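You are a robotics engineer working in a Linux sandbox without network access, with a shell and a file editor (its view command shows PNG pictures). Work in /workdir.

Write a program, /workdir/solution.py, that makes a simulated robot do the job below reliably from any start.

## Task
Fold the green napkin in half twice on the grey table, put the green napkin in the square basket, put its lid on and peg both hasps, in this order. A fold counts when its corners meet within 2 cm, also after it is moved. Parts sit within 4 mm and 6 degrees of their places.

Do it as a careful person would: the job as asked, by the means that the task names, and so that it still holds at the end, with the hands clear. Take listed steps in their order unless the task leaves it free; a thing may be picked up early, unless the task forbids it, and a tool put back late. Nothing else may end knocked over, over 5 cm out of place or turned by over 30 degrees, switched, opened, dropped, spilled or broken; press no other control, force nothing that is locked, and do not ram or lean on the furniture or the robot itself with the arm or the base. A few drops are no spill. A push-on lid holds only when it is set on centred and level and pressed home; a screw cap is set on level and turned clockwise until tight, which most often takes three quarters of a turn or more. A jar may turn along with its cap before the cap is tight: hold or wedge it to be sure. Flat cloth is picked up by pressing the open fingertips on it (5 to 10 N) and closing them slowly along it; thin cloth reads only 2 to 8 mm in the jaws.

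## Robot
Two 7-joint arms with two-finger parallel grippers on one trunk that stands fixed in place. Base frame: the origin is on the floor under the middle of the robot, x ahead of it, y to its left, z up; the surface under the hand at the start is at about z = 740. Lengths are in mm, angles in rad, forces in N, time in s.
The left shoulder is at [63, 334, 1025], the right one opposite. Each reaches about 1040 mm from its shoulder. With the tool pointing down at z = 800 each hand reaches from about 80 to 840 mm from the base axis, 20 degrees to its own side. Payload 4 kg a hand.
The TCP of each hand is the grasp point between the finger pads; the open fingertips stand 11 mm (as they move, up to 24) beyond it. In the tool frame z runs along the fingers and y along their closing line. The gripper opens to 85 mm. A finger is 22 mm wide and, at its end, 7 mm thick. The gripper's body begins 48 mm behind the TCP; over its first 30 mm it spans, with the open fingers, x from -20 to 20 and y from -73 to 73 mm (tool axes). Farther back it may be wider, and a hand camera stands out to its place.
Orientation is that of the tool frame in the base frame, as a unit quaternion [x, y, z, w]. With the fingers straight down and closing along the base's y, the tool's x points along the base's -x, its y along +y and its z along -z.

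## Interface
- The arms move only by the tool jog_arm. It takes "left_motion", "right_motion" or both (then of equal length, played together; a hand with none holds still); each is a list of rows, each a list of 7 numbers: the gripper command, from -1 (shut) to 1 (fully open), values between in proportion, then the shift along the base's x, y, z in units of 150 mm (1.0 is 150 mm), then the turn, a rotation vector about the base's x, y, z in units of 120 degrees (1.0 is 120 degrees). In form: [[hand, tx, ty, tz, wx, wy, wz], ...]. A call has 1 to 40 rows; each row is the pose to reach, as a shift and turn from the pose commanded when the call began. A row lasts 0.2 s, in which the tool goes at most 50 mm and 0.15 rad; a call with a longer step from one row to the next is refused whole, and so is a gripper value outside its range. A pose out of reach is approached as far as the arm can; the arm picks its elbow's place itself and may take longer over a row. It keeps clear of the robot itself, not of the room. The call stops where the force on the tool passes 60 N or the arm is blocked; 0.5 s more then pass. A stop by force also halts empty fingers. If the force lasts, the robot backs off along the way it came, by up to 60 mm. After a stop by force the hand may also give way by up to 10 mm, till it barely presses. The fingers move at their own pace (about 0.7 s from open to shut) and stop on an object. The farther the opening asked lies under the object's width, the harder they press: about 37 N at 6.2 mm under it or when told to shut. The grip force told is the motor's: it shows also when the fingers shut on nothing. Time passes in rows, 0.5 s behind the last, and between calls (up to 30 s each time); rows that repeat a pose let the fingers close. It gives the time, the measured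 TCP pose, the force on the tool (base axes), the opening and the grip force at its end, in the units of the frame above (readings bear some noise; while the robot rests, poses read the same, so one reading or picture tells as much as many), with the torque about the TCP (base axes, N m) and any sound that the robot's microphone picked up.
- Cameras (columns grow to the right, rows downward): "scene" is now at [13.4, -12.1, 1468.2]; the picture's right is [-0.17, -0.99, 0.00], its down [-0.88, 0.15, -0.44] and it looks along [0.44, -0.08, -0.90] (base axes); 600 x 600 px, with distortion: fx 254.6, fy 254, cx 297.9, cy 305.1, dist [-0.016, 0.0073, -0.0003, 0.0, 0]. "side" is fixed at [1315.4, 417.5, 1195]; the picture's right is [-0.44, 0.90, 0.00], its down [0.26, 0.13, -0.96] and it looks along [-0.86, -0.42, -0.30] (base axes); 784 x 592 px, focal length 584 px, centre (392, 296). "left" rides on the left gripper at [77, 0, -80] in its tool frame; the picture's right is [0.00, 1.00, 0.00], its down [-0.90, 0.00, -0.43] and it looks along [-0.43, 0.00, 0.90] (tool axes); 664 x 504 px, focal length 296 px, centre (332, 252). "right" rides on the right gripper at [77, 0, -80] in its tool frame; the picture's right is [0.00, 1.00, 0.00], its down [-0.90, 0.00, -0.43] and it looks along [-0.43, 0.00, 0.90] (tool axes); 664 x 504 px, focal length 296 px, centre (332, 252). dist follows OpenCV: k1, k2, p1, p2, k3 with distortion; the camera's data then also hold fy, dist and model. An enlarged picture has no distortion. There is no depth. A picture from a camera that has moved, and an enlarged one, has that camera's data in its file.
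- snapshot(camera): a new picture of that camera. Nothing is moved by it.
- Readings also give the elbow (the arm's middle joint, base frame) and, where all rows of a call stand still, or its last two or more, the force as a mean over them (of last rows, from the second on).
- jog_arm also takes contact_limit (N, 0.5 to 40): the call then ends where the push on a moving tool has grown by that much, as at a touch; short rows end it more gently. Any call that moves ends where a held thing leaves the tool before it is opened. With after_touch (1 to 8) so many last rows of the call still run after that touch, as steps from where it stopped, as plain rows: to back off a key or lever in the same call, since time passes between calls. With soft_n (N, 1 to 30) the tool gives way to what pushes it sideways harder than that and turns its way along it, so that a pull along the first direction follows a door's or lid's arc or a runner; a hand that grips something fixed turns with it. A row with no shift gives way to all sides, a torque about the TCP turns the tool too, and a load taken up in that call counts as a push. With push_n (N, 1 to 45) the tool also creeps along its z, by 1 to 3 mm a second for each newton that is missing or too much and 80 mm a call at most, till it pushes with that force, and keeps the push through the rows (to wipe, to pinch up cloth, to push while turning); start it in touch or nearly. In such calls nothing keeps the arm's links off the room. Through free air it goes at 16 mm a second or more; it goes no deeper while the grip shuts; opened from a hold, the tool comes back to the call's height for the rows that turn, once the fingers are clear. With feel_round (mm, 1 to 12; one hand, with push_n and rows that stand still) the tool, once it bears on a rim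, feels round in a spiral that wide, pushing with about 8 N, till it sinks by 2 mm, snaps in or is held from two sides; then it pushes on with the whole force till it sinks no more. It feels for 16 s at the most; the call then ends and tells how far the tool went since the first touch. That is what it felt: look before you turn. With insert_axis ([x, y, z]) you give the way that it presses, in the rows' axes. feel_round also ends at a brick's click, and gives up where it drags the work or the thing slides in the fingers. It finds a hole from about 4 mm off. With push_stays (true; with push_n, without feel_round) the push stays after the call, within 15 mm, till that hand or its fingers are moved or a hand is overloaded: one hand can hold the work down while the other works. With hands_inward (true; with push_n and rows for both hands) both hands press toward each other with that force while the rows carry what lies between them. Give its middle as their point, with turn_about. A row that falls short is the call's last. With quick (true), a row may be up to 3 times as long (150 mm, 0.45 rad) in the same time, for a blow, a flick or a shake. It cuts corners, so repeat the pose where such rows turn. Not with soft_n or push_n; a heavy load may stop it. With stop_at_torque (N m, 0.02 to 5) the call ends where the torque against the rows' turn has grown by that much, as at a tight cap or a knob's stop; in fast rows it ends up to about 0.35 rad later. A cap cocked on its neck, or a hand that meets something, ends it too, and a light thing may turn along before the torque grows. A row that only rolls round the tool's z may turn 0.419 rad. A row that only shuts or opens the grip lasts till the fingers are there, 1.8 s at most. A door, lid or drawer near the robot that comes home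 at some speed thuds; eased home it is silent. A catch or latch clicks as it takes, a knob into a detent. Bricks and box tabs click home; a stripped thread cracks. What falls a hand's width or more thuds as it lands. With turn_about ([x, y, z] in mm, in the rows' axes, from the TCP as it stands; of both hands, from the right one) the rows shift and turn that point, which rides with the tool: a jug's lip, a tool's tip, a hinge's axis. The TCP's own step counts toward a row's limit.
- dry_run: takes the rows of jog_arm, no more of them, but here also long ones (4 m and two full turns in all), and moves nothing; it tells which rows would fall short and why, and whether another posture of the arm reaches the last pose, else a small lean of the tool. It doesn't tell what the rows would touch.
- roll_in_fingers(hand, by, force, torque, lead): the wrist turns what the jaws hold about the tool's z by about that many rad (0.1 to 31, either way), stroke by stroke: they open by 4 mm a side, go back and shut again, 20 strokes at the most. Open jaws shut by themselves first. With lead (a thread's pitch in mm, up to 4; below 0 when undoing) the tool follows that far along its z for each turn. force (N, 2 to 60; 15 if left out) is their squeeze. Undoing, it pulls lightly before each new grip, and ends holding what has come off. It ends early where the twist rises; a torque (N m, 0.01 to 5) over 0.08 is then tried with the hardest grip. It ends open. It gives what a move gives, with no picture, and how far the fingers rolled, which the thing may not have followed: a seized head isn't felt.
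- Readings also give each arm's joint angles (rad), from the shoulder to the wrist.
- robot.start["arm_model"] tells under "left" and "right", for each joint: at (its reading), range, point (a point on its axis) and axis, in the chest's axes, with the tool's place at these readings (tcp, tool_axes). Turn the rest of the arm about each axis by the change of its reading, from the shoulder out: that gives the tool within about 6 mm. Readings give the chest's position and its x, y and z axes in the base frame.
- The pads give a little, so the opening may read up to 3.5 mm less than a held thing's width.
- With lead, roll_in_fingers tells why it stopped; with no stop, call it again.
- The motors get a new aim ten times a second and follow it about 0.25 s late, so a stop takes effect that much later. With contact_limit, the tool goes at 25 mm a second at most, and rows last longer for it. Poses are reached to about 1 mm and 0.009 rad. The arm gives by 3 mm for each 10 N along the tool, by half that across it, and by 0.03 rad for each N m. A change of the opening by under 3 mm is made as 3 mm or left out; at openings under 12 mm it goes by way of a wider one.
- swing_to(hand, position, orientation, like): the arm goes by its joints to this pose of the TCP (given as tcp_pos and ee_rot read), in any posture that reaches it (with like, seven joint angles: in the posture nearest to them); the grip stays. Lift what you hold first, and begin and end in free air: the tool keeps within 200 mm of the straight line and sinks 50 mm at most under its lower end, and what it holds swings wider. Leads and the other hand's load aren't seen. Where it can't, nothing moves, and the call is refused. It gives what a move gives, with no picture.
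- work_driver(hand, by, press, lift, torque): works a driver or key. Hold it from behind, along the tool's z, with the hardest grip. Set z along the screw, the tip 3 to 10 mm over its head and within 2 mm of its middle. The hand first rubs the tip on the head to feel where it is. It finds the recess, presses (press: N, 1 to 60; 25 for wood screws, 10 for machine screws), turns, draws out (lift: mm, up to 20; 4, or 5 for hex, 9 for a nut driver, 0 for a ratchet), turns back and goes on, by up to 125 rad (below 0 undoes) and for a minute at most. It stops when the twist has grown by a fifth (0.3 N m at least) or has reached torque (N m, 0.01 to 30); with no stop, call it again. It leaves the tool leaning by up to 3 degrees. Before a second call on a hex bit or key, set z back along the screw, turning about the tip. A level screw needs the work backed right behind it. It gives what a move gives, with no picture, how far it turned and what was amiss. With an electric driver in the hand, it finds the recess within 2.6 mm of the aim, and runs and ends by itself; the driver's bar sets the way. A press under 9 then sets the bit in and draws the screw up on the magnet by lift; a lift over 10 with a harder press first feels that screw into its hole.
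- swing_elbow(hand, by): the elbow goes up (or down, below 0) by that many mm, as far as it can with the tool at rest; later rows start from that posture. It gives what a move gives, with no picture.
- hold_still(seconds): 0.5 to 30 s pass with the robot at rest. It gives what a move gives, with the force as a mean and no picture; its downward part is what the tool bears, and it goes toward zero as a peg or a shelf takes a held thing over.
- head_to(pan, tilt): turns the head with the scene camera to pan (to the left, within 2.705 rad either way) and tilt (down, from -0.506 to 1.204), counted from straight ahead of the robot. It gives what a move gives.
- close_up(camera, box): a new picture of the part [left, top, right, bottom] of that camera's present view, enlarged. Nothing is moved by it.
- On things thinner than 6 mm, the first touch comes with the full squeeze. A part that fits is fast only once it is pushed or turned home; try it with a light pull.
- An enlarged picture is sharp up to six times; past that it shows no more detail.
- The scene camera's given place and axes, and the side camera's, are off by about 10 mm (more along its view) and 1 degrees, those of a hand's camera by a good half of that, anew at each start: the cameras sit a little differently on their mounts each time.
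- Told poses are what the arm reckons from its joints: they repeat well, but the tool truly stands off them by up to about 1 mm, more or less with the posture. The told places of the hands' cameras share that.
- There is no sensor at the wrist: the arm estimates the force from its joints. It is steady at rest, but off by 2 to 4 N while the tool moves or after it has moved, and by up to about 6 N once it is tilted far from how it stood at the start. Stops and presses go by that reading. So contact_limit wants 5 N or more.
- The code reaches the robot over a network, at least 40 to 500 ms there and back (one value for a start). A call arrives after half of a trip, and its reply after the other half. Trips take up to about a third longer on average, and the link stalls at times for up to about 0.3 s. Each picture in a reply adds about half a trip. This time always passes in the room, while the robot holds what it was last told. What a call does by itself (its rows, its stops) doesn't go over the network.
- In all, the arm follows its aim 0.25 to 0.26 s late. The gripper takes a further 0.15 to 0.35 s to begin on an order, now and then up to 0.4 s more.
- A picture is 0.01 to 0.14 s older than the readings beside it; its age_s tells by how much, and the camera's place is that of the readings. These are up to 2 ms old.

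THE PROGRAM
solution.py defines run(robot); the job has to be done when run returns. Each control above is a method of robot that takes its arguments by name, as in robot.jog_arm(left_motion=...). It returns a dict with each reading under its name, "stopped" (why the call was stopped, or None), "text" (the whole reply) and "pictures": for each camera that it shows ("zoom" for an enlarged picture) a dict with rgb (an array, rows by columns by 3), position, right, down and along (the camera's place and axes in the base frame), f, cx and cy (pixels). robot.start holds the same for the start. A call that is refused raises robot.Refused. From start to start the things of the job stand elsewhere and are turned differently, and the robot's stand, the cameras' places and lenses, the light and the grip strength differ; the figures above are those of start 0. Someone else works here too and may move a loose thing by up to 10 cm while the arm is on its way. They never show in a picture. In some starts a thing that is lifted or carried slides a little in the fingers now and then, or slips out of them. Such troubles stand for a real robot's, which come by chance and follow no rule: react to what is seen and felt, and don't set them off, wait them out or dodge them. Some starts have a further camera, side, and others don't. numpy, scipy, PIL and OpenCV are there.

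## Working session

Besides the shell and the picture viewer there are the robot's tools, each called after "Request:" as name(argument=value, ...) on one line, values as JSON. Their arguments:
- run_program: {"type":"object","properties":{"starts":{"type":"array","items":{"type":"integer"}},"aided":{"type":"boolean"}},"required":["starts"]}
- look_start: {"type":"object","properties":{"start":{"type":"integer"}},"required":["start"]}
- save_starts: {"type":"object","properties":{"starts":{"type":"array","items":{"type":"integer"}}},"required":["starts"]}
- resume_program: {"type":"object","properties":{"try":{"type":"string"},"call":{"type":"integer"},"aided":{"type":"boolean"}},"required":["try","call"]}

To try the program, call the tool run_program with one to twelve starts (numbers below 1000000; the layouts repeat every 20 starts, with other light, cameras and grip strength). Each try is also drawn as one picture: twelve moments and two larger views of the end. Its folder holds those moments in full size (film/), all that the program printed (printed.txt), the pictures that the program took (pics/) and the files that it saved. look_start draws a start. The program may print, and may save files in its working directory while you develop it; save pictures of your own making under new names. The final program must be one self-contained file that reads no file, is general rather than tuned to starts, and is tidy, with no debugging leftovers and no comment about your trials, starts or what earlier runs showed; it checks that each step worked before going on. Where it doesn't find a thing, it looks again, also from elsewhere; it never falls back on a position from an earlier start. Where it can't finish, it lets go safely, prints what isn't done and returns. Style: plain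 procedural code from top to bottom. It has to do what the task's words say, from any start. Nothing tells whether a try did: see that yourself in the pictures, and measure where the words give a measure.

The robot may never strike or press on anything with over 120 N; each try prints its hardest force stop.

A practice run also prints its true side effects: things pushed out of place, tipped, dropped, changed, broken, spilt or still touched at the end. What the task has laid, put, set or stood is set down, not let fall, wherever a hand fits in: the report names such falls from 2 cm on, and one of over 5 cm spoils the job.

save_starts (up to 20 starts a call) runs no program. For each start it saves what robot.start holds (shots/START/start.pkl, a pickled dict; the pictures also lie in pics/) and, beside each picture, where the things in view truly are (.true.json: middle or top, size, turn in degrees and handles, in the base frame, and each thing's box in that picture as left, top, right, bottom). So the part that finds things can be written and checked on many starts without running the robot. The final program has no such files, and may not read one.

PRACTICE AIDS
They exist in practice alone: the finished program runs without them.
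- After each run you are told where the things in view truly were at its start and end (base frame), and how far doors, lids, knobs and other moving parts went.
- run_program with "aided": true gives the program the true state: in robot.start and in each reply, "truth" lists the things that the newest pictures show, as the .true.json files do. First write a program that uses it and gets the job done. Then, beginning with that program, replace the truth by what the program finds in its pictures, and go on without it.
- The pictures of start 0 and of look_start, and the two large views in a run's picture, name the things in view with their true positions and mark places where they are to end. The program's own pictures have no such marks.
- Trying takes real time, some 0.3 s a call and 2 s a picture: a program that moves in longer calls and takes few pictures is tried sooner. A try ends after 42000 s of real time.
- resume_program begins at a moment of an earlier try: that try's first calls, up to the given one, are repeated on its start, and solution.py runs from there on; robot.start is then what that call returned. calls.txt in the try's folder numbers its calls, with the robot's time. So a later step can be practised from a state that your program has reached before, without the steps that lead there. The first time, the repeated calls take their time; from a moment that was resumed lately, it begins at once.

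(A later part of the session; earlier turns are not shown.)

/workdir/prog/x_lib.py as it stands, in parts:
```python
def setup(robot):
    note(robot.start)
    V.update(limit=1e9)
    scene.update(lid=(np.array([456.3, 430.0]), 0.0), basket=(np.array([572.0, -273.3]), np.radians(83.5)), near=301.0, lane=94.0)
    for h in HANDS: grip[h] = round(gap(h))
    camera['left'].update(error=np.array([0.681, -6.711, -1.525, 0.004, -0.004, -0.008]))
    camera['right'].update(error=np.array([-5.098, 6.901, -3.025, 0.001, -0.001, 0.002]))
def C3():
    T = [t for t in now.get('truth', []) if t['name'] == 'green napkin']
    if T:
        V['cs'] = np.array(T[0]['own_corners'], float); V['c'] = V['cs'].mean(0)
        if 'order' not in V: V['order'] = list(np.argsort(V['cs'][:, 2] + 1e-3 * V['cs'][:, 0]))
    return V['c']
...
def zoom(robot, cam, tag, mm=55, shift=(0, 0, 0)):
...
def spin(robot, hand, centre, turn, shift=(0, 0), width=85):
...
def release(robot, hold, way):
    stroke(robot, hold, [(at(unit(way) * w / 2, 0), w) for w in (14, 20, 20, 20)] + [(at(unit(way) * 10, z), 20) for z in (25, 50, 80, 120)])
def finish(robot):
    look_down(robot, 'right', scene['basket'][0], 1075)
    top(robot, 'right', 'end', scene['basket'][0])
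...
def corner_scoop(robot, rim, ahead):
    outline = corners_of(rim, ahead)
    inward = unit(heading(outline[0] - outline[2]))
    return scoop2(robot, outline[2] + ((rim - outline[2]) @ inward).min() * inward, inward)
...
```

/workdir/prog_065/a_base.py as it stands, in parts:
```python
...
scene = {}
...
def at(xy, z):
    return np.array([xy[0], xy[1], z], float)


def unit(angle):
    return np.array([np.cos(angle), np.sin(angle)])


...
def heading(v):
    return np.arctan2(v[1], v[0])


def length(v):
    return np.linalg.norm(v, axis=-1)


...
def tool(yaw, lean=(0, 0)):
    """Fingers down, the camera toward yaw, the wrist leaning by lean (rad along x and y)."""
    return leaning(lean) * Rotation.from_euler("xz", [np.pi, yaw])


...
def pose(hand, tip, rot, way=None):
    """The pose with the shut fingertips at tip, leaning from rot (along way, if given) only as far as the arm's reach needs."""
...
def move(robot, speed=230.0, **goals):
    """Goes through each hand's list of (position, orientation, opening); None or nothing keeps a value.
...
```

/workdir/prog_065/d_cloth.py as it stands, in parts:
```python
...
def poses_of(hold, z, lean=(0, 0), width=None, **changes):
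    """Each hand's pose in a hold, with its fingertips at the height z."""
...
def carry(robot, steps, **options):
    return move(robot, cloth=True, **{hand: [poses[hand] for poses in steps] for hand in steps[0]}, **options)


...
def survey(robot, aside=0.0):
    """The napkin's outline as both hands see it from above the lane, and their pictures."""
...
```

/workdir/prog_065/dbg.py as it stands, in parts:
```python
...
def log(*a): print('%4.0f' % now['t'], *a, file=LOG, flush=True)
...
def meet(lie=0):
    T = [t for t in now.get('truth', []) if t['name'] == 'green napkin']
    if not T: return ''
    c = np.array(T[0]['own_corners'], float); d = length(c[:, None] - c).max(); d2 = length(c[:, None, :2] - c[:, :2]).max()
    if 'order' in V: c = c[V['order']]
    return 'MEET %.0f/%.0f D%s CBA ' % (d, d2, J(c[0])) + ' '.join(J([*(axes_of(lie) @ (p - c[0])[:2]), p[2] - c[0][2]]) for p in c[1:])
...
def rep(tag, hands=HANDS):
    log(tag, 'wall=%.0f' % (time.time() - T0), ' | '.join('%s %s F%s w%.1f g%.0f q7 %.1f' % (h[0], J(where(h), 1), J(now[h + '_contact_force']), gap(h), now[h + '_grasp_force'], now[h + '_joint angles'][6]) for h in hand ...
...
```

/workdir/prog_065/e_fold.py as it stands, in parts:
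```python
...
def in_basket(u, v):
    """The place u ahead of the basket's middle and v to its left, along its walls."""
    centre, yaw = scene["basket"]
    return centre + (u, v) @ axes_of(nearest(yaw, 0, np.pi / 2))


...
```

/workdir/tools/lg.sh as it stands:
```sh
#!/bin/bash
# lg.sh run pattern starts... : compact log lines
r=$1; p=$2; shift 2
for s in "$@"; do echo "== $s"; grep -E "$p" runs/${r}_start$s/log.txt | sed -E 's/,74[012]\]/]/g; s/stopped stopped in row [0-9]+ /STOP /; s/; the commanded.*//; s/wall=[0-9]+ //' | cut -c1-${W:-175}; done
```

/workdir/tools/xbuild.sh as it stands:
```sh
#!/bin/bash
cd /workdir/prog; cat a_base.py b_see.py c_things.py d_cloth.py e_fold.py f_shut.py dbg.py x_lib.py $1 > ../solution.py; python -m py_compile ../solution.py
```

View /workdir/runs/068_start64/zooms.jpg

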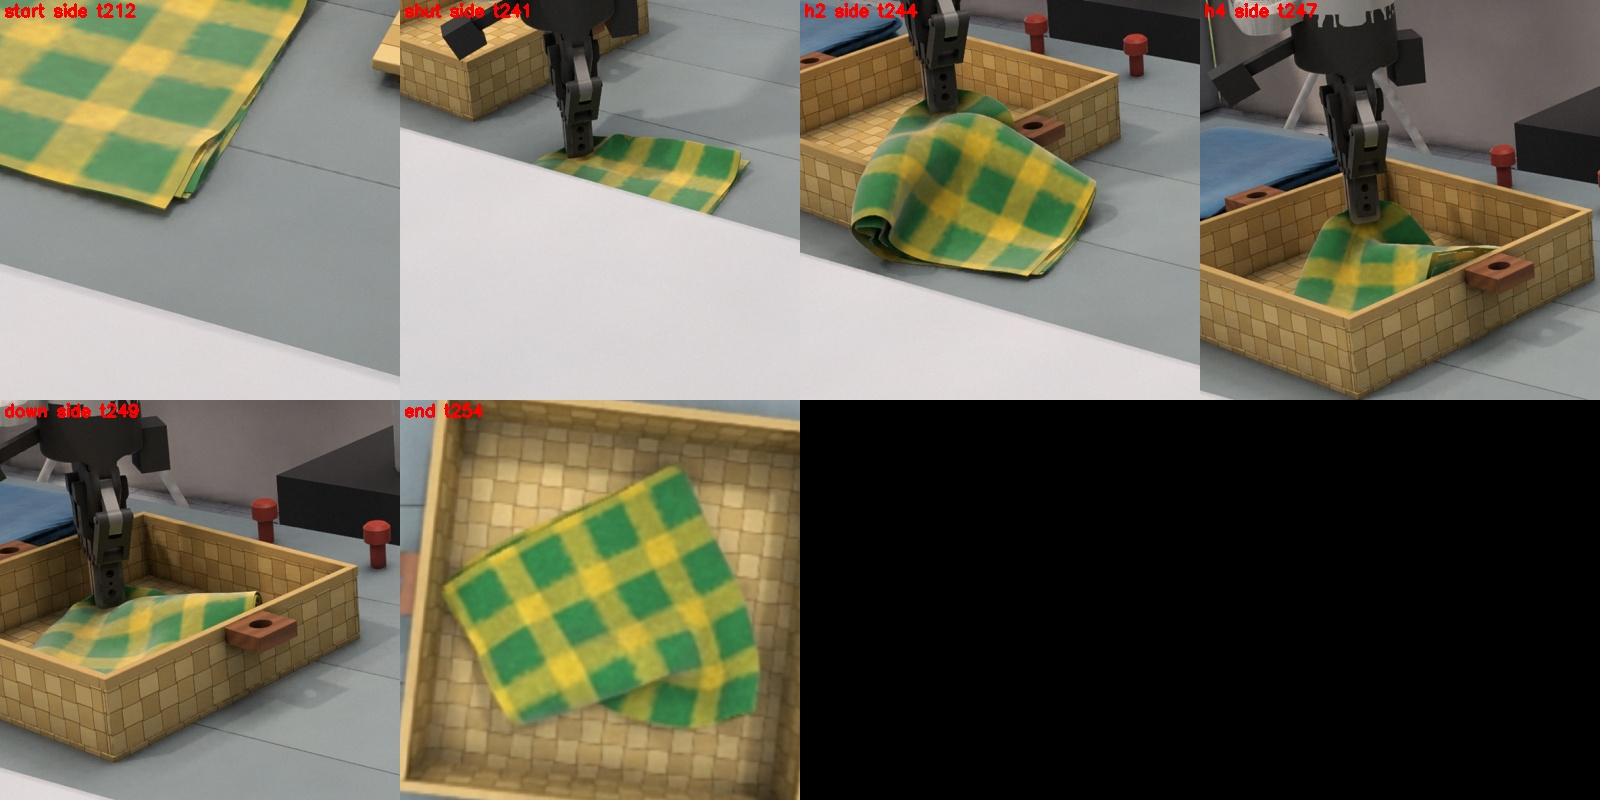

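```bash
cd /workdir && cat >> prog/x_lib.py <<'E'
def to_gate(robot, hold, u, slant=0.0):
    trail = 110
    first, last = unit(hold["line"] - np.pi / 2), -unit(heading(in_basket(0, 1) - in_basket(0, 0)) - slant)
    start, gate = hold["middle"] - trail * first, in_basket(u, 118) - (117 + trail) * last
    knots = np.array([start, start + first * length(gate - start) / 4, gate - last * length(gate - start) / 4, gate])
    steps = [poses_of(hold, 765)]
    for s in np.linspace(0, 1, 21)[1:]:
        tail = np.array([(1 - s) ** 3, 3 * s * (1 - s) ** 2, 3 * s * s * (1 - s), s ** 3]) @ knots
        way = heading(np.array([(1 - s) ** 2, 2 * s * (1 - s), s * s]) @ np.diff(knots, axis=0))
        steps.append(poses_of(hold, 765 + 10 * s ** 4, middle=tail + trail * unit(way), line=way + np.pi / 2))
    carry(robot, steps, speed=150)
    return tail
def cross(robot, hold, tail, path, zooms=(), lie=0):
    steps = []
    for i, (u, v, z, lean) in enumerate(path):
        way = heading(in_basket(u, v) - tail)
        tail = in_basket(u, v) - 110 * unit(way)
        steps.append(poses_of(hold, z, -lean * unit(way), middle=in_basket(u, v), line=way + np.pi / 2))
        if i in zooms or i == len(path) - 1:
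            carry(robot, steps, speed=150); steps = []; zoom(robot, 'side', 'h%d' % i, 150, (0, -80, 20)); log('  rel', meet(way + 0.75 * np.pi))
    rep('HAULED', ['right'])
    release(robot, hold, way); finish(robot); log('END', meet(way + 0.75 * np.pi))
    return way
def begin_haul(robot):
    setup(robot)
    rim, views = survey(robot, 85); C3(); log('START', meet())
    move(robot, left=[pose("left", at((540, scene["lane"] + 300), 1000), tool(0, (0, 0.5)))])
    return corner_scoop(robot, rim, 0)
E
cat > prog/x_11.py <<'E'
def run(robot):
    hold = begin_haul(robot)
    tail = to_gate(robot, hold, 0); zoom(robot, 'side', 'gate', 150, (0, -80, 20))
    way = cross(robot, hold, tail, ((0, 190, 812, 0), (0, 140, 822, 0), (0, 80, 822, 0), (0, 20, 815, 0), (0, -35, 805, 0), (0, -70, 790, 0.15), (0, -86, 768, 0.3)), (2, 4))
    spin(robot, 'right', scene['basket'][0], -0.8)
    finish(robot); log('END2', meet(way + 0.5 * np.pi))
E
tools/xbuild.sh x_11.py
```

```text
(no output)
```

Request:
resume_program(try="053_start64", call=106, aided=true)

```text
start 64: the program ran to its end; ended at 250 s after 28 calls; force stops 0; side effects: none; picture: runs/069_start64/film.png
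truly, at the start (base frame, mm): green napkin middle [530.0, -9.0, 758.0], its own corners [[501.0, 0.0, 741.0], [434.0, -81.0, 741.0], [612.0, -126.0, 741.0], [640.0, 124.0, 741.0]], 37% lying open; grey table top [635.0, -90.0, 740.0], turned -90.0 degrees; square basket top [572.0, -274.0, 745.0], turned -6.0 degrees; plaited basket middle [572.0, -274.0, 770.0], turned -6.0 degrees; plaited lid middle [464.0, 422.0, 759.0], turned -149.0 degrees; basket peg middle [333.0, -222.0, 760.0], turned -105.0 degrees; basket peg middle [326.0, -348.0, 760.0], turned -72.0 degrees; folded blue t-shirt middle [481.0, -555.0, 771.0], turned -89.0 degrees; folded blue t-shirt middle [480.0, -563.0, 750.0], turned -91.0 degrees
truly, at the end (base frame, mm): green napkin middle [575.0, -279.0, 747.0], its own corners [[664.0, -209.0, 751.0], [667.0, -202.0, 750.0], [669.0, -205.0, 749.0], [674.0, -211.0, 749.0]], 26% lying open; grey table top [635.0, -90.0, 740.0], turned -90.0 degrees; square basket top [572.0, -276.0, 745.0], turned -6.0 degrees; plaited basket middle [572.0, -276.0, 770.0], turned -6.0 degrees; plaited lid middle [457.0, 429.0, 759.0], turned -90.0 degrees; basket peg middle [333.0, -222.0, 760.0], turned -105.0 degrees; basket peg middle [326.0, -348.0, 760.0], turned -72.0 degrees; folded blue t-shirt middle [481.0, -555.0, 771.0], turned -89.0 degrees; folded blue t-shirt middle [480.0, -563.0, 750.0], turned -91.0 degrees
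```

```bash
cd /workdir; W=200 tools/lg.sh 069 "START|SCOOP|rel|END|HAULED|SPUN|stopped" 64
```

```text
== 64
 212 START MEET 17/17 D[673,273] CBA [3,-1,0] [5,-3,1] [16,-5,2]
 224 SCOOP l [539.3,406.1,1021.6] F[1,-1,2] w50.3 g0 q7 0.4 | r [543.5,132.4,766.5] F[-2,-2,8] w3.5 g15 q7 -1.6
 232   rel MEET 14/14 D[608,-10] CBA [3,-2,0] [5,-4,1] [6,-13,2]
 234   rel MEET 15/14 D[581,-162,787] CBA [8,-8,-2] [-2,2,4] [0,-3,3]
 236   rel MEET 16/13 D[590,-163,763] CBA [6,-6,-6] [-3,3,3] [-2,-2,1]
 236 HAULED r [563.4,-350.8,791.5] F[-1,1,0] w3.5 g14 q7 -0.6
 241 END MEET 15/13 D[590,-164,762] CBA [6,-6,-5] [-3,2,3] [-2,-3,1]
 246 SPUN r [573.0,-273.9,758.3] F[2,-3,4] w85.0 g0 q7 -0.5
 250 END2 MEET 11/11 D[669,-205,749] CBA [6,-5,0] [-2,3,1] [-5,-5,2]
```

View /workdir/runs/069_start64/zooms.jpg

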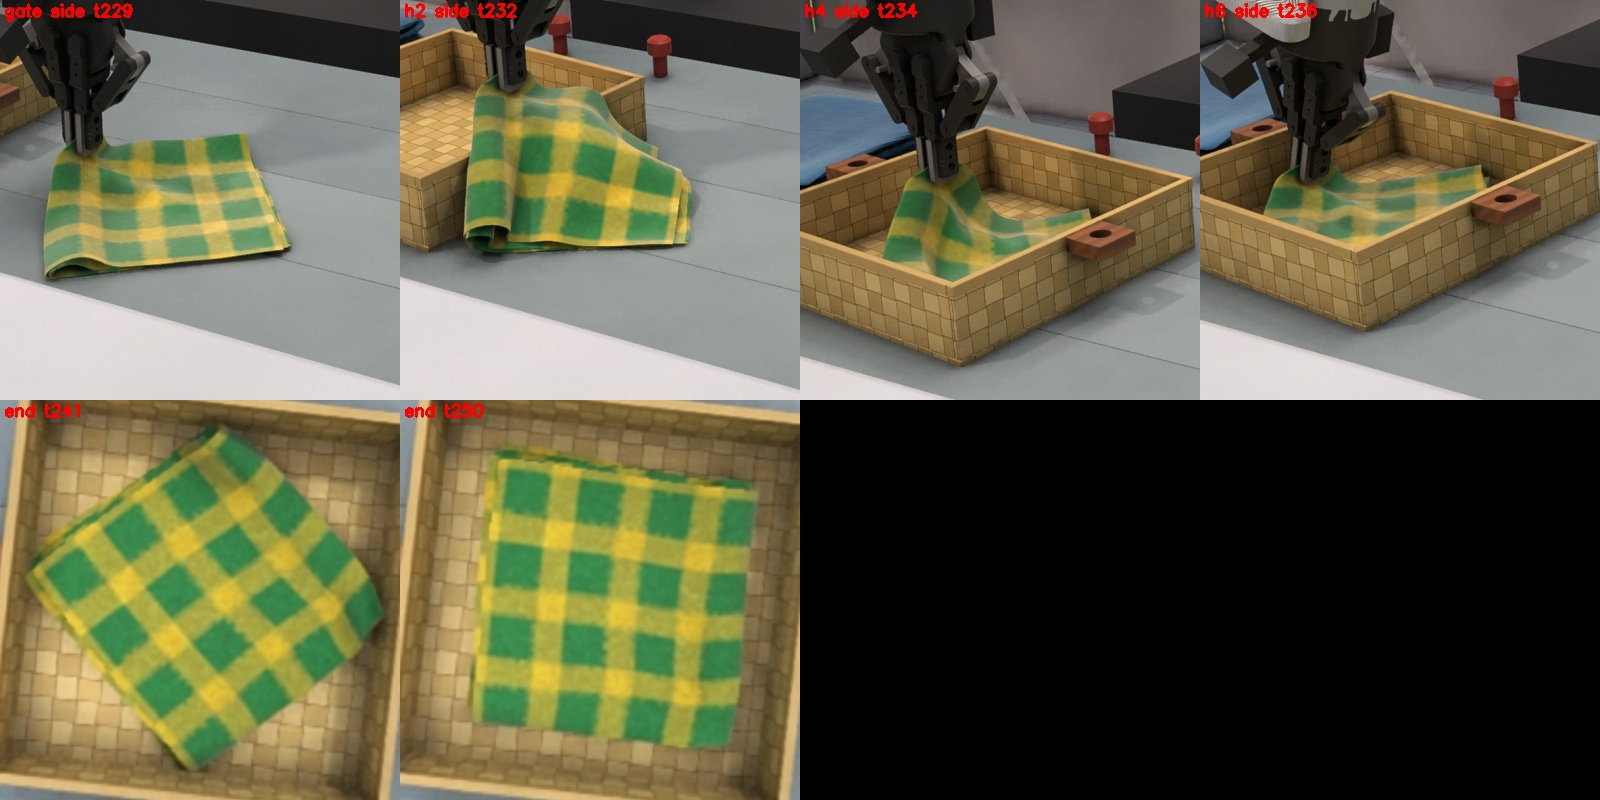

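```bash
cd /workdir; wc -l prog/*.py; cat prog/a_base.py; cat tools/build.sh
```

```text
  318 prog/a_base.py
  122 prog/b_see.py
  135 prog/c_things.py
  272 prog/d_cloth.py
   40 prog/dbg.py
  184 prog/e_fold.py
  149 prog/f_shut.py
   43 prog/v_a.py
    6 prog/v_b.py
   15 prog/x_1.py
    2 prog/x_10.py
    6 prog/x_11.py
   22 prog/x_2.py
   26 prog/x_3.py
   18 prog/x_4.py
   15 prog/x_5.py
   17 prog/x_6.py
   14 prog/x_7.py
   17 prog/x_8.py
    5 prog/x_9.py
  193 prog/x_lib.py
 1619 total
"""Folds the green napkin twice, puts it in the square basket, puts the lid on and pegs both hasps.

Lengths are in mm in the base frame. The hand cameras do all the finding.
"""
import re

import cv2
import numpy as np
from scipy.ndimage import map_coordinates
from scipy.optimize import least_squares
from scipy.spatial.transform import Rotation

HANDS = ("left", "right")
SIDE = {"left": 1, "right": -1}
SHOULDER = {"left": np.array([60.0, 335.0, 1025.0]), "right": np.array([60.0, -335.0, 1025.0])}
UP = np.array([0.0, 0.0, 1.0])
TIP = 24.3            # from the TCP to the shut fingertips
WRIST = 309.5         # from the TCP back to the wrist's middle
TABLE_Z = 740.0
LID_Z = 752.0         # top of the lid on the table
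RIM_Z = 800.0         # top of the basket
SHUT_Z = 804.0        # top of the lid on the basket
BASKET = 236.0        # side of the basket and of its lid
HASP = 135.0          # from their middle to a hasp's hole
NAPKIN = 352.0
CHECK = 47.5          # period of the napkin's pattern
CHECK_SHIFT = 14.75   # from the middle of a green check to the napkin's middle, either way
CORNERS = np.array([[1, 1], [1, -1], [-1, -1], [-1, 1]])  # far left, far right, near right, near left

now = {}
grip = {"left": 85.0, "right": 85.0}
camera = {hand: dict(error=np.zeros(6), white=None) for hand in HANDS}
scene = {}
dice = np.random.default_rng(1)


class Failed(Exception):
    """A step that can't be finished."""


# ---------------------------------------------------------------- geometry

def at(xy, z):
    return np.array([xy[0], xy[1], z], float)


def unit(angle):
    return np.array([np.cos(angle), np.sin(angle)])


def axes_of(yaw):
    """Rows: the way along yaw and the way to its left."""
    return np.array([unit(yaw), unit(yaw + np.pi / 2)])


def heading(v):
    return np.arctan2(v[1], v[0])


def length(v):
    return np.linalg.norm(v, axis=-1)


def nearest(value, to, period):
    return to + (value - to + period / 2) % period - period / 2


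def rectangle(centre, yaw, long, wide):
    return centre + CORNERS * (long / 2, wide / 2) @ axes_of(yaw)


def outlines(thing):
    """The square of the basket or the lid, and the strip that takes in its hasps."""
    return [rectangle(*thing, BASKET, BASKET), rectangle(*thing, 2 * HASP + 34, 44)]


def inside(polygon, point):
    """How far the point lies inside the polygon; below 0 outside."""
    return cv2.pointPolygonTest(polygon.astype(np.float32), tuple(map(float, point)), True)


def area(polygon):
    return cv2.contourArea(polygon.astype(np.float32))


# ---------------------------------------------------------------- moving

def note(reply):
    now.update({key: value for key, value in reply.items() if key != "pictures"})
    return reply


def where(hand):
    return np.array(now[hand + "_tcp_pos"], float)


def facing(hand):
    return Rotation.from_quat(now[hand + "_ee_rot"])


def gap(hand):
    return now[hand + "_gripper_width"]


def tip_of(hand):
    return where(hand) + TIP * facing(hand).apply(UP)


def yaw_of(hand):
    return heading(facing(hand).apply([1, 0, 0]))


def leaning(lean):
    return Rotation.from_rotvec([-lean[1], lean[0], 0])


def tool(yaw, lean=(0, 0)):
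    """Fingers down, the camera toward yaw, the wrist leaning by lean (rad along x and y)."""
    return leaning(lean) * Rotation.from_euler("xz", [np.pi, yaw])


def bearing(hand, xy):
    return heading(xy[:2] - SHOULDER[hand][:2])


def reaches(hand, pos, rot):
    return 272 < length(pos - WRIST * rot.apply(UP) - SHOULDER[hand]) < 718


def pose(hand, tip, rot, way=None):
    """The pose with the shut fingertips at tip, leaning from rot (along way, if given) only as far as the arm's reach needs."""
    wrist = tip - (TIP + WRIST) * rot.apply(UP) - SHOULDER[hand]
    if way is None:
        way = unit(heading(wrist)) * (1 if length(wrist) < 500 else -1)
    for extra in np.arange(0, 1.2, 0.03):
        leant = leaning(extra * way) * rot
        if reaches(hand, tip - TIP * leant.apply(UP), leant):
            break
    return tip - TIP * leant.apply(UP), leant


def play(robot, tracks, cloth=False, **options):
    """Sends rows of (position, orientation, opening) for one hand or both, in as many calls as they need.

    Cloth that sags in the jaws reads like a thing that has left them, so with cloth that stop is passed over.
    """
    while True:
        for_first = [max(length(t[0][0] - where(h)) / 49, (t[0][1] * facing(h).inv()).magnitude() / 0.145) for h, t in tracks.items()]
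        shares = np.linspace(0, 1, int(max(for_first)) + 2)[1:-1]
        for hand, track in tracks.items():
            pos, rot, width = track[0]
            turn = (rot * facing(hand).inv()).as_rotvec()
            track[:0] = [(where(hand) + s * (pos - where(hand)), Rotation.from_rotvec(s * turn) * facing(hand), width) for s in shares]
        turned = np.max([[(rot * facing(h).inv()).magnitude() for _, rot, _ in t[:40]] for h, t in tracks.items()], axis=0)
        count = np.argmax(np.r_[turned > 2.8, True])
        motions = {hand + "_motion": [[float(np.clip(width / 42.5 - 1, -1, 1)), *((pos - where(hand)) / 150).tolist(),
                                       *((rot * facing(hand).inv()).as_rotvec() / np.radians(120)).tolist()]
                                      for pos, rot, width in track[:count]] for hand, track in tracks.items()}
        stopped = note(robot.jog_arm(**motions, **options))["stopped"]
        grip.update({hand: track[count - 1][2] for hand, track in tracks.items()})
        if stopped: log('stopped', stopped[:120])  #D
        if stopped and not (cloth and "left the tool" in stopped):
            return stopped
        if stopped:
            count = int(re.search(r"row (\d+)", stopped)[1])
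        tracks = {hand: track[count:] for hand, track in tracks.items()}
        if not any(tracks.values()):
            return None


def move(robot, speed=230.0, **goals):
    """Goes through each hand's list of (position, orientation, opening); None or nothing keeps a value.

    The hands turn the way round that their wrists allow. Gives the reason of a stop, else None.
    """
    options = {key: goals.pop(key) for key in list(goals) if key not in HANDS}
    state = {hand: (where(hand), facing(hand), grip[hand]) for hand in goals}
    tracks = {hand: [] for hand in goals}
    for leg in zip(*goals.values()):
        ends, turns, rows = {}, {}, 1
        for hand, goal in zip(goals, leg):
            ends[hand] = tuple(old if new is None else new for old, new in zip(state[hand], (*goal, None, None)))
            easy = tool(bearing(hand, (state[hand][0] + ends[hand][0]) / 2))
            turns[hand] = easy, (state[hand][1] * easy.inv()).as_rotvec(), (ends[hand][1] * easy.inv()).as_rotvec()
            rows = max(rows, length(ends[hand][0] - state[hand][0]) / (0.2 * speed), length(turns[hand][2] - turns[hand][1]) / 0.135)
        for hand, (easy, a, b) in turns.items():
            for s in np.linspace(0, 1, int(np.ceil(rows)) + 1)[1:]:
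                tracks[hand].append((state[hand][0] + s * (ends[hand][0] - state[hand][0]), Rotation.from_rotvec(a + s * (b - a)) * easy, ends[hand][2]))
        state = ends
    stopped = play(robot, tracks, **options)
    short(state, stopped, options)  #D
    return stopped


def stand_ready(robot, hand):
    """Swings the arm up over the table with its elbow high, unless it stands so. In that posture the arms have most room."""
    joints = now[hand + "_joint angles"]
    if joints[1] > 0.05 and abs(joints[2]) < 0.7 and abs(joints[4]) < 0.7:
        return
    log('SWING', hand, J(joints, 1))  #D
    pos, rot = np.array([530.0, SIDE[hand] * 310, 1060]), tool(0)
    if where(hand)[2] < 920:
        move(robot, **{hand: [pose(hand, at(tip_of(hand), 920), facing(hand))]})
    try:
        note(robot.swing_to(hand=hand, position=pos.tolist(), orientation=rot.as_quat().tolist(), like=[0, 0.4, 0, 1.4, 0, 1.3, 0]))
    except robot.Refused:
        log('REFUSED')  #D
        move(robot, **{hand: [(pos, rot)]})


def step_aside(robot, hand):
    move(robot, **{hand: [(at(where(hand), max(where(hand)[2], 930)),), (at((480, scene["lane"] + SIDE[hand] * 380), 1030), tool(0))]})


# ---------------------------------------------------------------- seeing

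def corrected(pic, error):
    """The picture with its camera shifted (mm) and turned (rad) in its own axes."""
    axes = np.array([pic["right"], pic["down"], pic["along"]]).T
    right, down, along = (axes @ Rotation.from_rotvec(error[3:]).as_matrix()).T
    return dict(pic, position=pic["position"] + axes @ error[:3], right=right, down=down, along=along)


def white_in(pic):
    """The colour that the grey table has in this picture."""
    rgb = pic["rgb"][:290].reshape(-1, 3) + 3.0
    ratios = rgb / rgb[:, 1:2]
    return np.median(ratios[(rgb[:, 1] > 70) & (np.abs(ratios - (0.93, 1, 1.05)) < 0.2).all(1)], axis=0)


def photo(robot, hand):
    pic = note(robot.snapshot(camera=hand))["pictures"][hand]
    keep(pic, hand)  #D
    if camera[hand]["white"] is None:
        camera[hand]["white"] = white_in(pic)
    return dict(corrected(pic, camera[hand]["error"]), white=camera[hand]["white"])


def look_down(robot, hand, xy, z, yaw=0.0):
    """A picture from straight above xy, which the open fingers leave free."""
    move(robot, **{hand: [pose(hand, at(xy - 55 * unit(yaw), z - TIP), tool(yaw, -0.2 * unit(yaw))) + (85,)]})
    return photo(robot, hand)


def project(pic, points):
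    d = points - pic["position"]
    depth = np.maximum(d @ pic["along"], 1)
    return np.stack([pic["cx"] + pic["f"] * (d @ pic["right"]) / depth, pic["cy"] + pic["f"] * (d @ pic["down"]) / depth], -1)


def on_plane(pic, uv, z):
    rays = np.outer(uv[:, 0] - pic["cx"], pic["right"]) + np.outer(uv[:, 1] - pic["cy"], pic["down"]) + pic["f"] * np.asarray(pic["along"])
    return (pic["position"] + rays * ((z - pic["position"][2]) / rays[:, 2])[:, None])[:, :2]


def top_view(pic, centre, half, z, step=1.0, yaw=0.0):
    """The picture laid on the level z round centre: rows along yaw, columns to its left."""
    steps = np.arange(-half, half + step / 2, step)
    xy = centre + np.stack(np.meshgrid(steps, steps, indexing="ij"), -1) @ axes_of(yaw)
    uv = project(pic, np.dstack([xy, np.full(xy.shape[:2], z)])).astype(np.float32) - 0.5
    return cv2.remap(pic["rgb"], uv[..., 0], uv[..., 1], cv2.INTER_LINEAR)


def tints(pic, *view):
    """Red and blue against green in a top view; both are 1 for the table and for whatever is too dark to tell."""
    rgb = (cv2.GaussianBlur(top_view(pic, *view).astype(np.float32), (0, 0), 1) + 3) / pic["white"]
    lit = rgb.max(2) > 28
    return np.where(lit, rgb[..., 0] / rgb[..., 1], 1), np.where(lit, rgb[..., 2] / rgb[..., 1], 1)


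def disc(radius):
    return cv2.getStructuringElement(cv2.MORPH_ELLIPSE, (2 * radius + 1, 2 * radius + 1))


def opened(mask, radius):
    return cv2.morphologyEx(mask.astype(np.uint8), cv2.MORPH_OPEN, disc(radius))


def paint(shape, polygons):
    mask = np.zeros(shape, np.uint8)
    for polygon in polygons:
        cv2.fillConvexPoly(mask, cv2.convexHull(np.round(polygon[:, ::-1]).astype(np.int32)), 1)
    return mask


def patches(mask, centre, step=1.0):
    """The outlines in the mask of a top view, the largest first."""
    contours = cv2.findContours(mask.astype(np.uint8), cv2.RETR_EXTERNAL, cv2.CHAIN_APPROX_NONE)[0]
    return sorted((centre + (c[:, 0, ::-1] - (len(mask) - 1) / 2) * step for c in contours), key=area, reverse=True)


def mount_error(pics, centre, z):
    """The shift and turn of a hand camera with which its pictures of a flat patterned thing agree best."""
    sift = cv2.SIFT_create(1500, contrastThreshold=0.01)
    found = []
    for pic in pics:
        keys, looks = sift.detectAndCompute(cv2.cvtColor(top_view(pic, centre, 200, z, 0.8), cv2.COLOR_RGB2GRAY), None)
        xy = (np.array([key.pt[::-1] for key in keys]) - 0.25) * 0.8 - 200 + centre
        uv = project(pic, np.c_[xy, np.full(len(xy), z)])
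        seen = (uv > 8).all(1) & (uv < (656, 295)).all(1)
        found.append((uv[seen], xy[seen], looks[seen]))
    pairs = []
    for i, j in zip(*np.tril_indices(len(pics), -1)):
        best = cv2.BFMatcher().knnMatch(found[i][2], found[j][2], k=2)
        a, b = np.array([(p.queryIdx, p.trainIdx) for p, q in best if p.distance < 0.75 * q.distance], int).reshape(-1, 2).T
        near = length(found[i][1][a] - found[j][1][b]) < 45
        pairs.append((i, j, found[i][0][a[near]], found[j][0][b[near]]))

    def misses(error):
        cams = [corrected(pic, error) for pic in pics]
        return np.concatenate([(on_plane(cams[i], a, z) - on_plane(cams[j], b, z)).ravel() for i, j, a, b in pairs])

    error = np.zeros(6)
    for scale in (6, 2, 0.5):
        error = least_squares(misses, error, loss="cauchy", f_scale=scale, x_scale=[1, 1, 1, 0.003, 0.003, 0.003]).x
    agree = length(misses(error).reshape(-1, 2)) < 1.5
    log('CAL', error.round(3).tolist(), agree.sum(), len(agree))  #D
    return error if agree.sum() > 60 and agree.mean() > 0.5 else None
#!/bin/bash
# build.sh variant-file : development build
cd /workdir/prog; cat a_base.py b_see.py c_things.py d_cloth.py e_fold.py f_shut.py dbg.py $1 > ../solution.py; python -m py_compile ../solution.py
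```

```bash
cd /workdir; cat prog/e_fold.py
```

```text
# ---------------------------------------------------------------- folding the napkin and stowing it

def in_basket(u, v):
    """The place u ahead of the basket's middle and v to its left, along its walls."""
    centre, yaw = scene["basket"]
    return centre + (u, v) @ axes_of(nearest(yaw, 0, np.pi / 2))


def fold_across(robot, middles):
    """Lifts the napkin by the middles of its side edges and lays it down doubled, the fold nearest. Gives the hold."""
    across = unit(heading(middles[3] - middles[1]))
    hold = two_hands(middles[3] - 19 * across, middles[1] + 19 * across)
    if not pinch(robot, hold, 52):
        return None
    see(robot, '1shut')  #D
    end, run = np.array([np.clip(in_basket(0, 270)[0] - 68, 430, 550), scene["lane"]]), V['run']
    carry(robot, [poses_of(hold, 770), poses_of(hold, 840)])
    bring(robot, hold, 840, end + (run, 0), np.pi / 2, 930, (-V['lean0'], 0))
    hold["span"] += 2
    see(robot, '1hang')  #D
    path = ((run - 5, 914, V['lean0']), (180, 890, max(V['lean0'], 0.1)), (85, 825, 0.35), (0, 753, V['lean1']))
    carry(robot, [poses_of(hold, z, (-lean, 0), middle=end + (x, 0)) for x, z, lean in path], speed=200)
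    hold["middle"] = end
    if not holds_cloth(hold):
        let_go(robot, hold)
        return None
    return hold


def roll(robot, pivot, radius, angles):
    """The right hand carries its end of the fold round the fold's middle: from the right, low over the cloth, to the left."""
    poses = []
    for angle in angles:
        ray = np.array([np.sin(angle) * np.cos(V['tilt']), -np.cos(angle), np.sin(angle) * np.sin(V['tilt'])])
        down = np.array([np.tan(V['lean1']), 0, -1])
        down -= (down @ ray) * ray
        down /= length(down)
        poses.append(pose("right", at(pivot + (0, V['yoff'] * angle / np.pi), 786) + radius * ray + 33 * down, Rotation.from_matrix(np.c_[ray, np.cross(down, ray), down])))
    move(robot, cloth=True, speed=200, right=poses)


def fold_twice(robot, corners, middles, pattern, slack):
    """Makes both folds, the second only if the corners meet after the first. Gives how many were made."""
    set_order(corners)  #D
    hold = fold_across(robot, middles)
    if hold is None:
        return 0
    pivot, radius = hold["middle"] - (20, 0), hold["span"] / 2
    expected = hold["middle"] + (159, (corners[0] - middles[[1, 3]].mean(0)) @ unit(heading(middles[3] - middles[1])))
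    set_free(robot, "left")
    move(robot, left=[pose("left", at(pivot + (130, 330), 940), tool(0, (0, 0.45))) + (85,)])
    pic = photo(robot, "left")
    under, contrast = on_pattern(pic, expected, 0, CORNERS[0] * NAPKIN / 2, pattern, TABLE_Z + 4)
    rims = patches(cloth_in(pic, expected, 120, TABLE_Z + 3), expected)
    beyond = rims[0].max(0) - under if rims else np.full(2, np.inf)
    log('FOLD1 under', J(under), 'off', J(under - expected), 'beyond', J(beyond), 'contrast %.2f' % contrast, truth('napkin'))  #D
    if contrast < 0.06 or length(under - expected) > 14 + slack or not -5 < beyond.min() <= beyond.max() < 17 + slack:
        set_free(robot, "right")
        return 1
    roll(robot, pivot, radius, np.linspace(0, np.pi + V['over'], 25)[1:])
    set_free(robot, "right")
    move(robot, right=[pose("right", at(tip_of("right") - (0, 70, 0), 900), facing("right"))])
    return 2


def corners_meet(pic, rim, ahead, pattern, level, slack):
    """Whether the outline is that of the folded packet, with no layer standing out far beyond the top one's corner."""
    outline = corners_of(rim, ahead)
    lie = lie_of(outline)
    top, contrast = on_pattern(pic, outline[0] - 8 * unit(lie + np.pi / 4), lie + np.pi, CORNERS[2] * NAPKIN / 2, pattern, level + 7)
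    share, near = area(rim) / (NAPKIN / 2) ** 2, rim[length(rim - top) < 50]
    log('PACKET share %.2f contrast %.2f' % (share, contrast), 'top', J(top), 'lie %.2f' % lie, 'tip %.0f' % inside(rim, top), 'beyond', J(((near - top) @ axes_of(lie).T).max(0)) if len(near) else None, meet(lie))  #D
    if not 0.8 < share < 1.25 or contrast < 0.06 or inside(rim, top) < -8 - slack:
        return False
    return length(((near - top) @ axes_of(lie).T).max(0)) < 18 + slack


def scoop(robot, outline):
    """Takes all four layers in the middle of the second fold.

    One finger pins them. The hand is tipped so that the other runs on the table and raises the fold against it.
    """
    yaw = heading(outline[1] - outline[2])
    inward = unit(yaw + np.pi / 2)
    pinned = at(outline[1:3].mean(0) + 40 * inward, TABLE_Z + 3)
    tipped = pose("right", pinned, tool(yaw, -0.05 * inward), -unit(yaw))[1]

    def at_opening(width):
        rot = leaning((0.05 - min(3 / (width + 7), 0.2)) * inward) * tipped
        return pinned + rot.apply([0, width / 2, shortening(width) - TIP]), rot

    first = at_opening(52)[0]
    if not move(robot, right=[(first + z * UP, tipped, 52) for z in (80, 40, 3)]):
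        widths = np.r_[[52] * 4, np.linspace(52, 8, 12), 4, 0, 0, 0]
        poses = [at_opening(max(width, 4)) for width in widths]
        rows = [(pos - first + where("right"), rot, order) for (pos, rot), order in zip(poses, np.r_[widths[1:], 0])]
        play(robot, {"right": rows}, cloth=True, push_n=8)
        if gap("right") > 9:
            note(robot.hold_still(seconds=1))
    rep('SCOOP', ['right'])  #D
    hold = one_hand("right", tip_of("right")[:2], yaw)
    if 2.5 < gap("right") < 15:
        return hold
    let_go(robot, hold)
    return None


def haul(robot, hold):
    """Draws the packet low over the basket's left wall and lays it down. The hand turns so that the packet always trails it."""
    start, first = hold["middle"], unit(hold["line"] - np.pi / 2)
    gate, last = in_basket(0, 130), in_basket(0, 0) - in_basket(0, 1)
    third = length(gate - start) / 3
    knots = np.array([start, start + third * first, gate - third * last, gate])
    path = [np.array([(1 - s) ** 3, 3 * s * (1 - s) ** 2, 3 * s * s * (1 - s), s ** 3]) @ knots for s in np.linspace(0, 1, 11)]
    tail, steps = start - 110 * first, []
    for point in path + [in_basket(0, v) for v in (100, 70, 30, -10, -40, -58)]:
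        way = unit(heading(point - tail))
        tail = point - 110 * way
        z = np.interp((in_basket(0, 0) - point) @ last, (-58, -40, -10, 30, 120, 180, 215, 260), (753, 774, 797, 818, 836, 830, 802, 765))
        steps.append(poses_of(hold, z, middle=point, line=heading(way) + np.pi / 2))
    see(robot, 'Tshut')  #D
    if not carry(robot, steps[:-3], speed=150):
        carry(robot, steps[-3:], contact_limit=8)
    rep('HAULED', ['right'])  #D
    stroke(robot, hold, [(at(way * w / 2, 0), w) for w in (14, 20, 20, 20)] + [(at(way * 10, z), 20) for z in (25, 50, 80, 120)])


def fetch_out(robot, rim):
    """Takes the napkin out of the basket by its top layer and draws it out on the table."""
    spots = np.array([in_basket(u, v) for u in range(-60, 61, 10) for v in range(-60, 61, 10)])
    step_aside(robot, "left")
    for inset in (38, 53, 68):
        spot = max(spots, key=lambda spot: min(inside(rim, spot), inset) + 0.1 * spot.sum())
        hold = one_hand("right", spot, 0.0)
        if pinch(robot, hold, 50, TABLE_Z + 7):
            carry(robot, [poses_of(hold, 900), poses_of(hold, 1120, middle=spot + (-40, 60))])
            hold["middle"] = spot + (-40, 60)
            draw_out(robot, hold, -1, 1120)
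            return
    raise Failed("the napkin lies badly in the basket and could not be taken out")


def stow_packet(robot, pattern, slack):
    """Puts the packet in the basket and tells if it lies there with its corners together. If not, it is pulled open on the table."""
    for tries_left in range(4, -1, -1):
        locate_basket(robot)
        rim, views = survey(robot, 85)
        outline, walls = corners_of(rim), outlines(scene["basket"])[0]
        if not (tries_left and inside(walls, outline[1:3].mean(0)) < -130 and corners_meet(views["left"], rim, 0, pattern, TABLE_Z, slack)):
            break
        move(robot, left=[pose("left", at((540, scene["lane"] + 300), 1000), tool(0, (0, 0.5)))])
        hold = scoop(robot, outline)
        if not hold:
            continue
        haul(robot, hold)
        pic = locate(robot, "right", "basket", RIM_Z, 2) or photo(robot, "right")
        centre, yaw = scene["basket"]
        rims = patches(cloth_in(pic, centre, 200, TABLE_Z + 10), centre)
        if rims and area(rims[0]) > 0.05 * NAPKIN ** 2 and inside(rims[0], centre) > -75:
            within = min(inside(outlines(scene["basket"])[0], point) for point in rims[0][::10]) > -3
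            if corners_meet(pic, rims[0], nearest(yaw, 0, np.pi / 2), pattern, TABLE_Z + 5, slack) and within and not V.pop('force', 0):
                return True
            if now['t'] > V['limit']: return True  #D
            fetch_out(robot, rims[0])
            clear_lane(robot)
            return False
    plan = tip_hold(rim, unit(np.pi / 4), (45, 85))
    if plan:
        spread(robot, *plan)
    return False


def stow_napkin(robot):
    """Folds the napkin and puts it in the basket; begins again wherever its corners do not meet."""
    liking = None
    for attempt in range(7):
        corners, middles, pattern = flatten(robot, liking)
        folds = fold_twice(robot, corners, middles, pattern, attempt)
        if folds == 2 and stow_packet(robot, pattern, attempt):
            return
        liking = toward((1, 0), 200 if folds == 1 else 0)
    raise Failed("the napkin's corners would not stay together")
```

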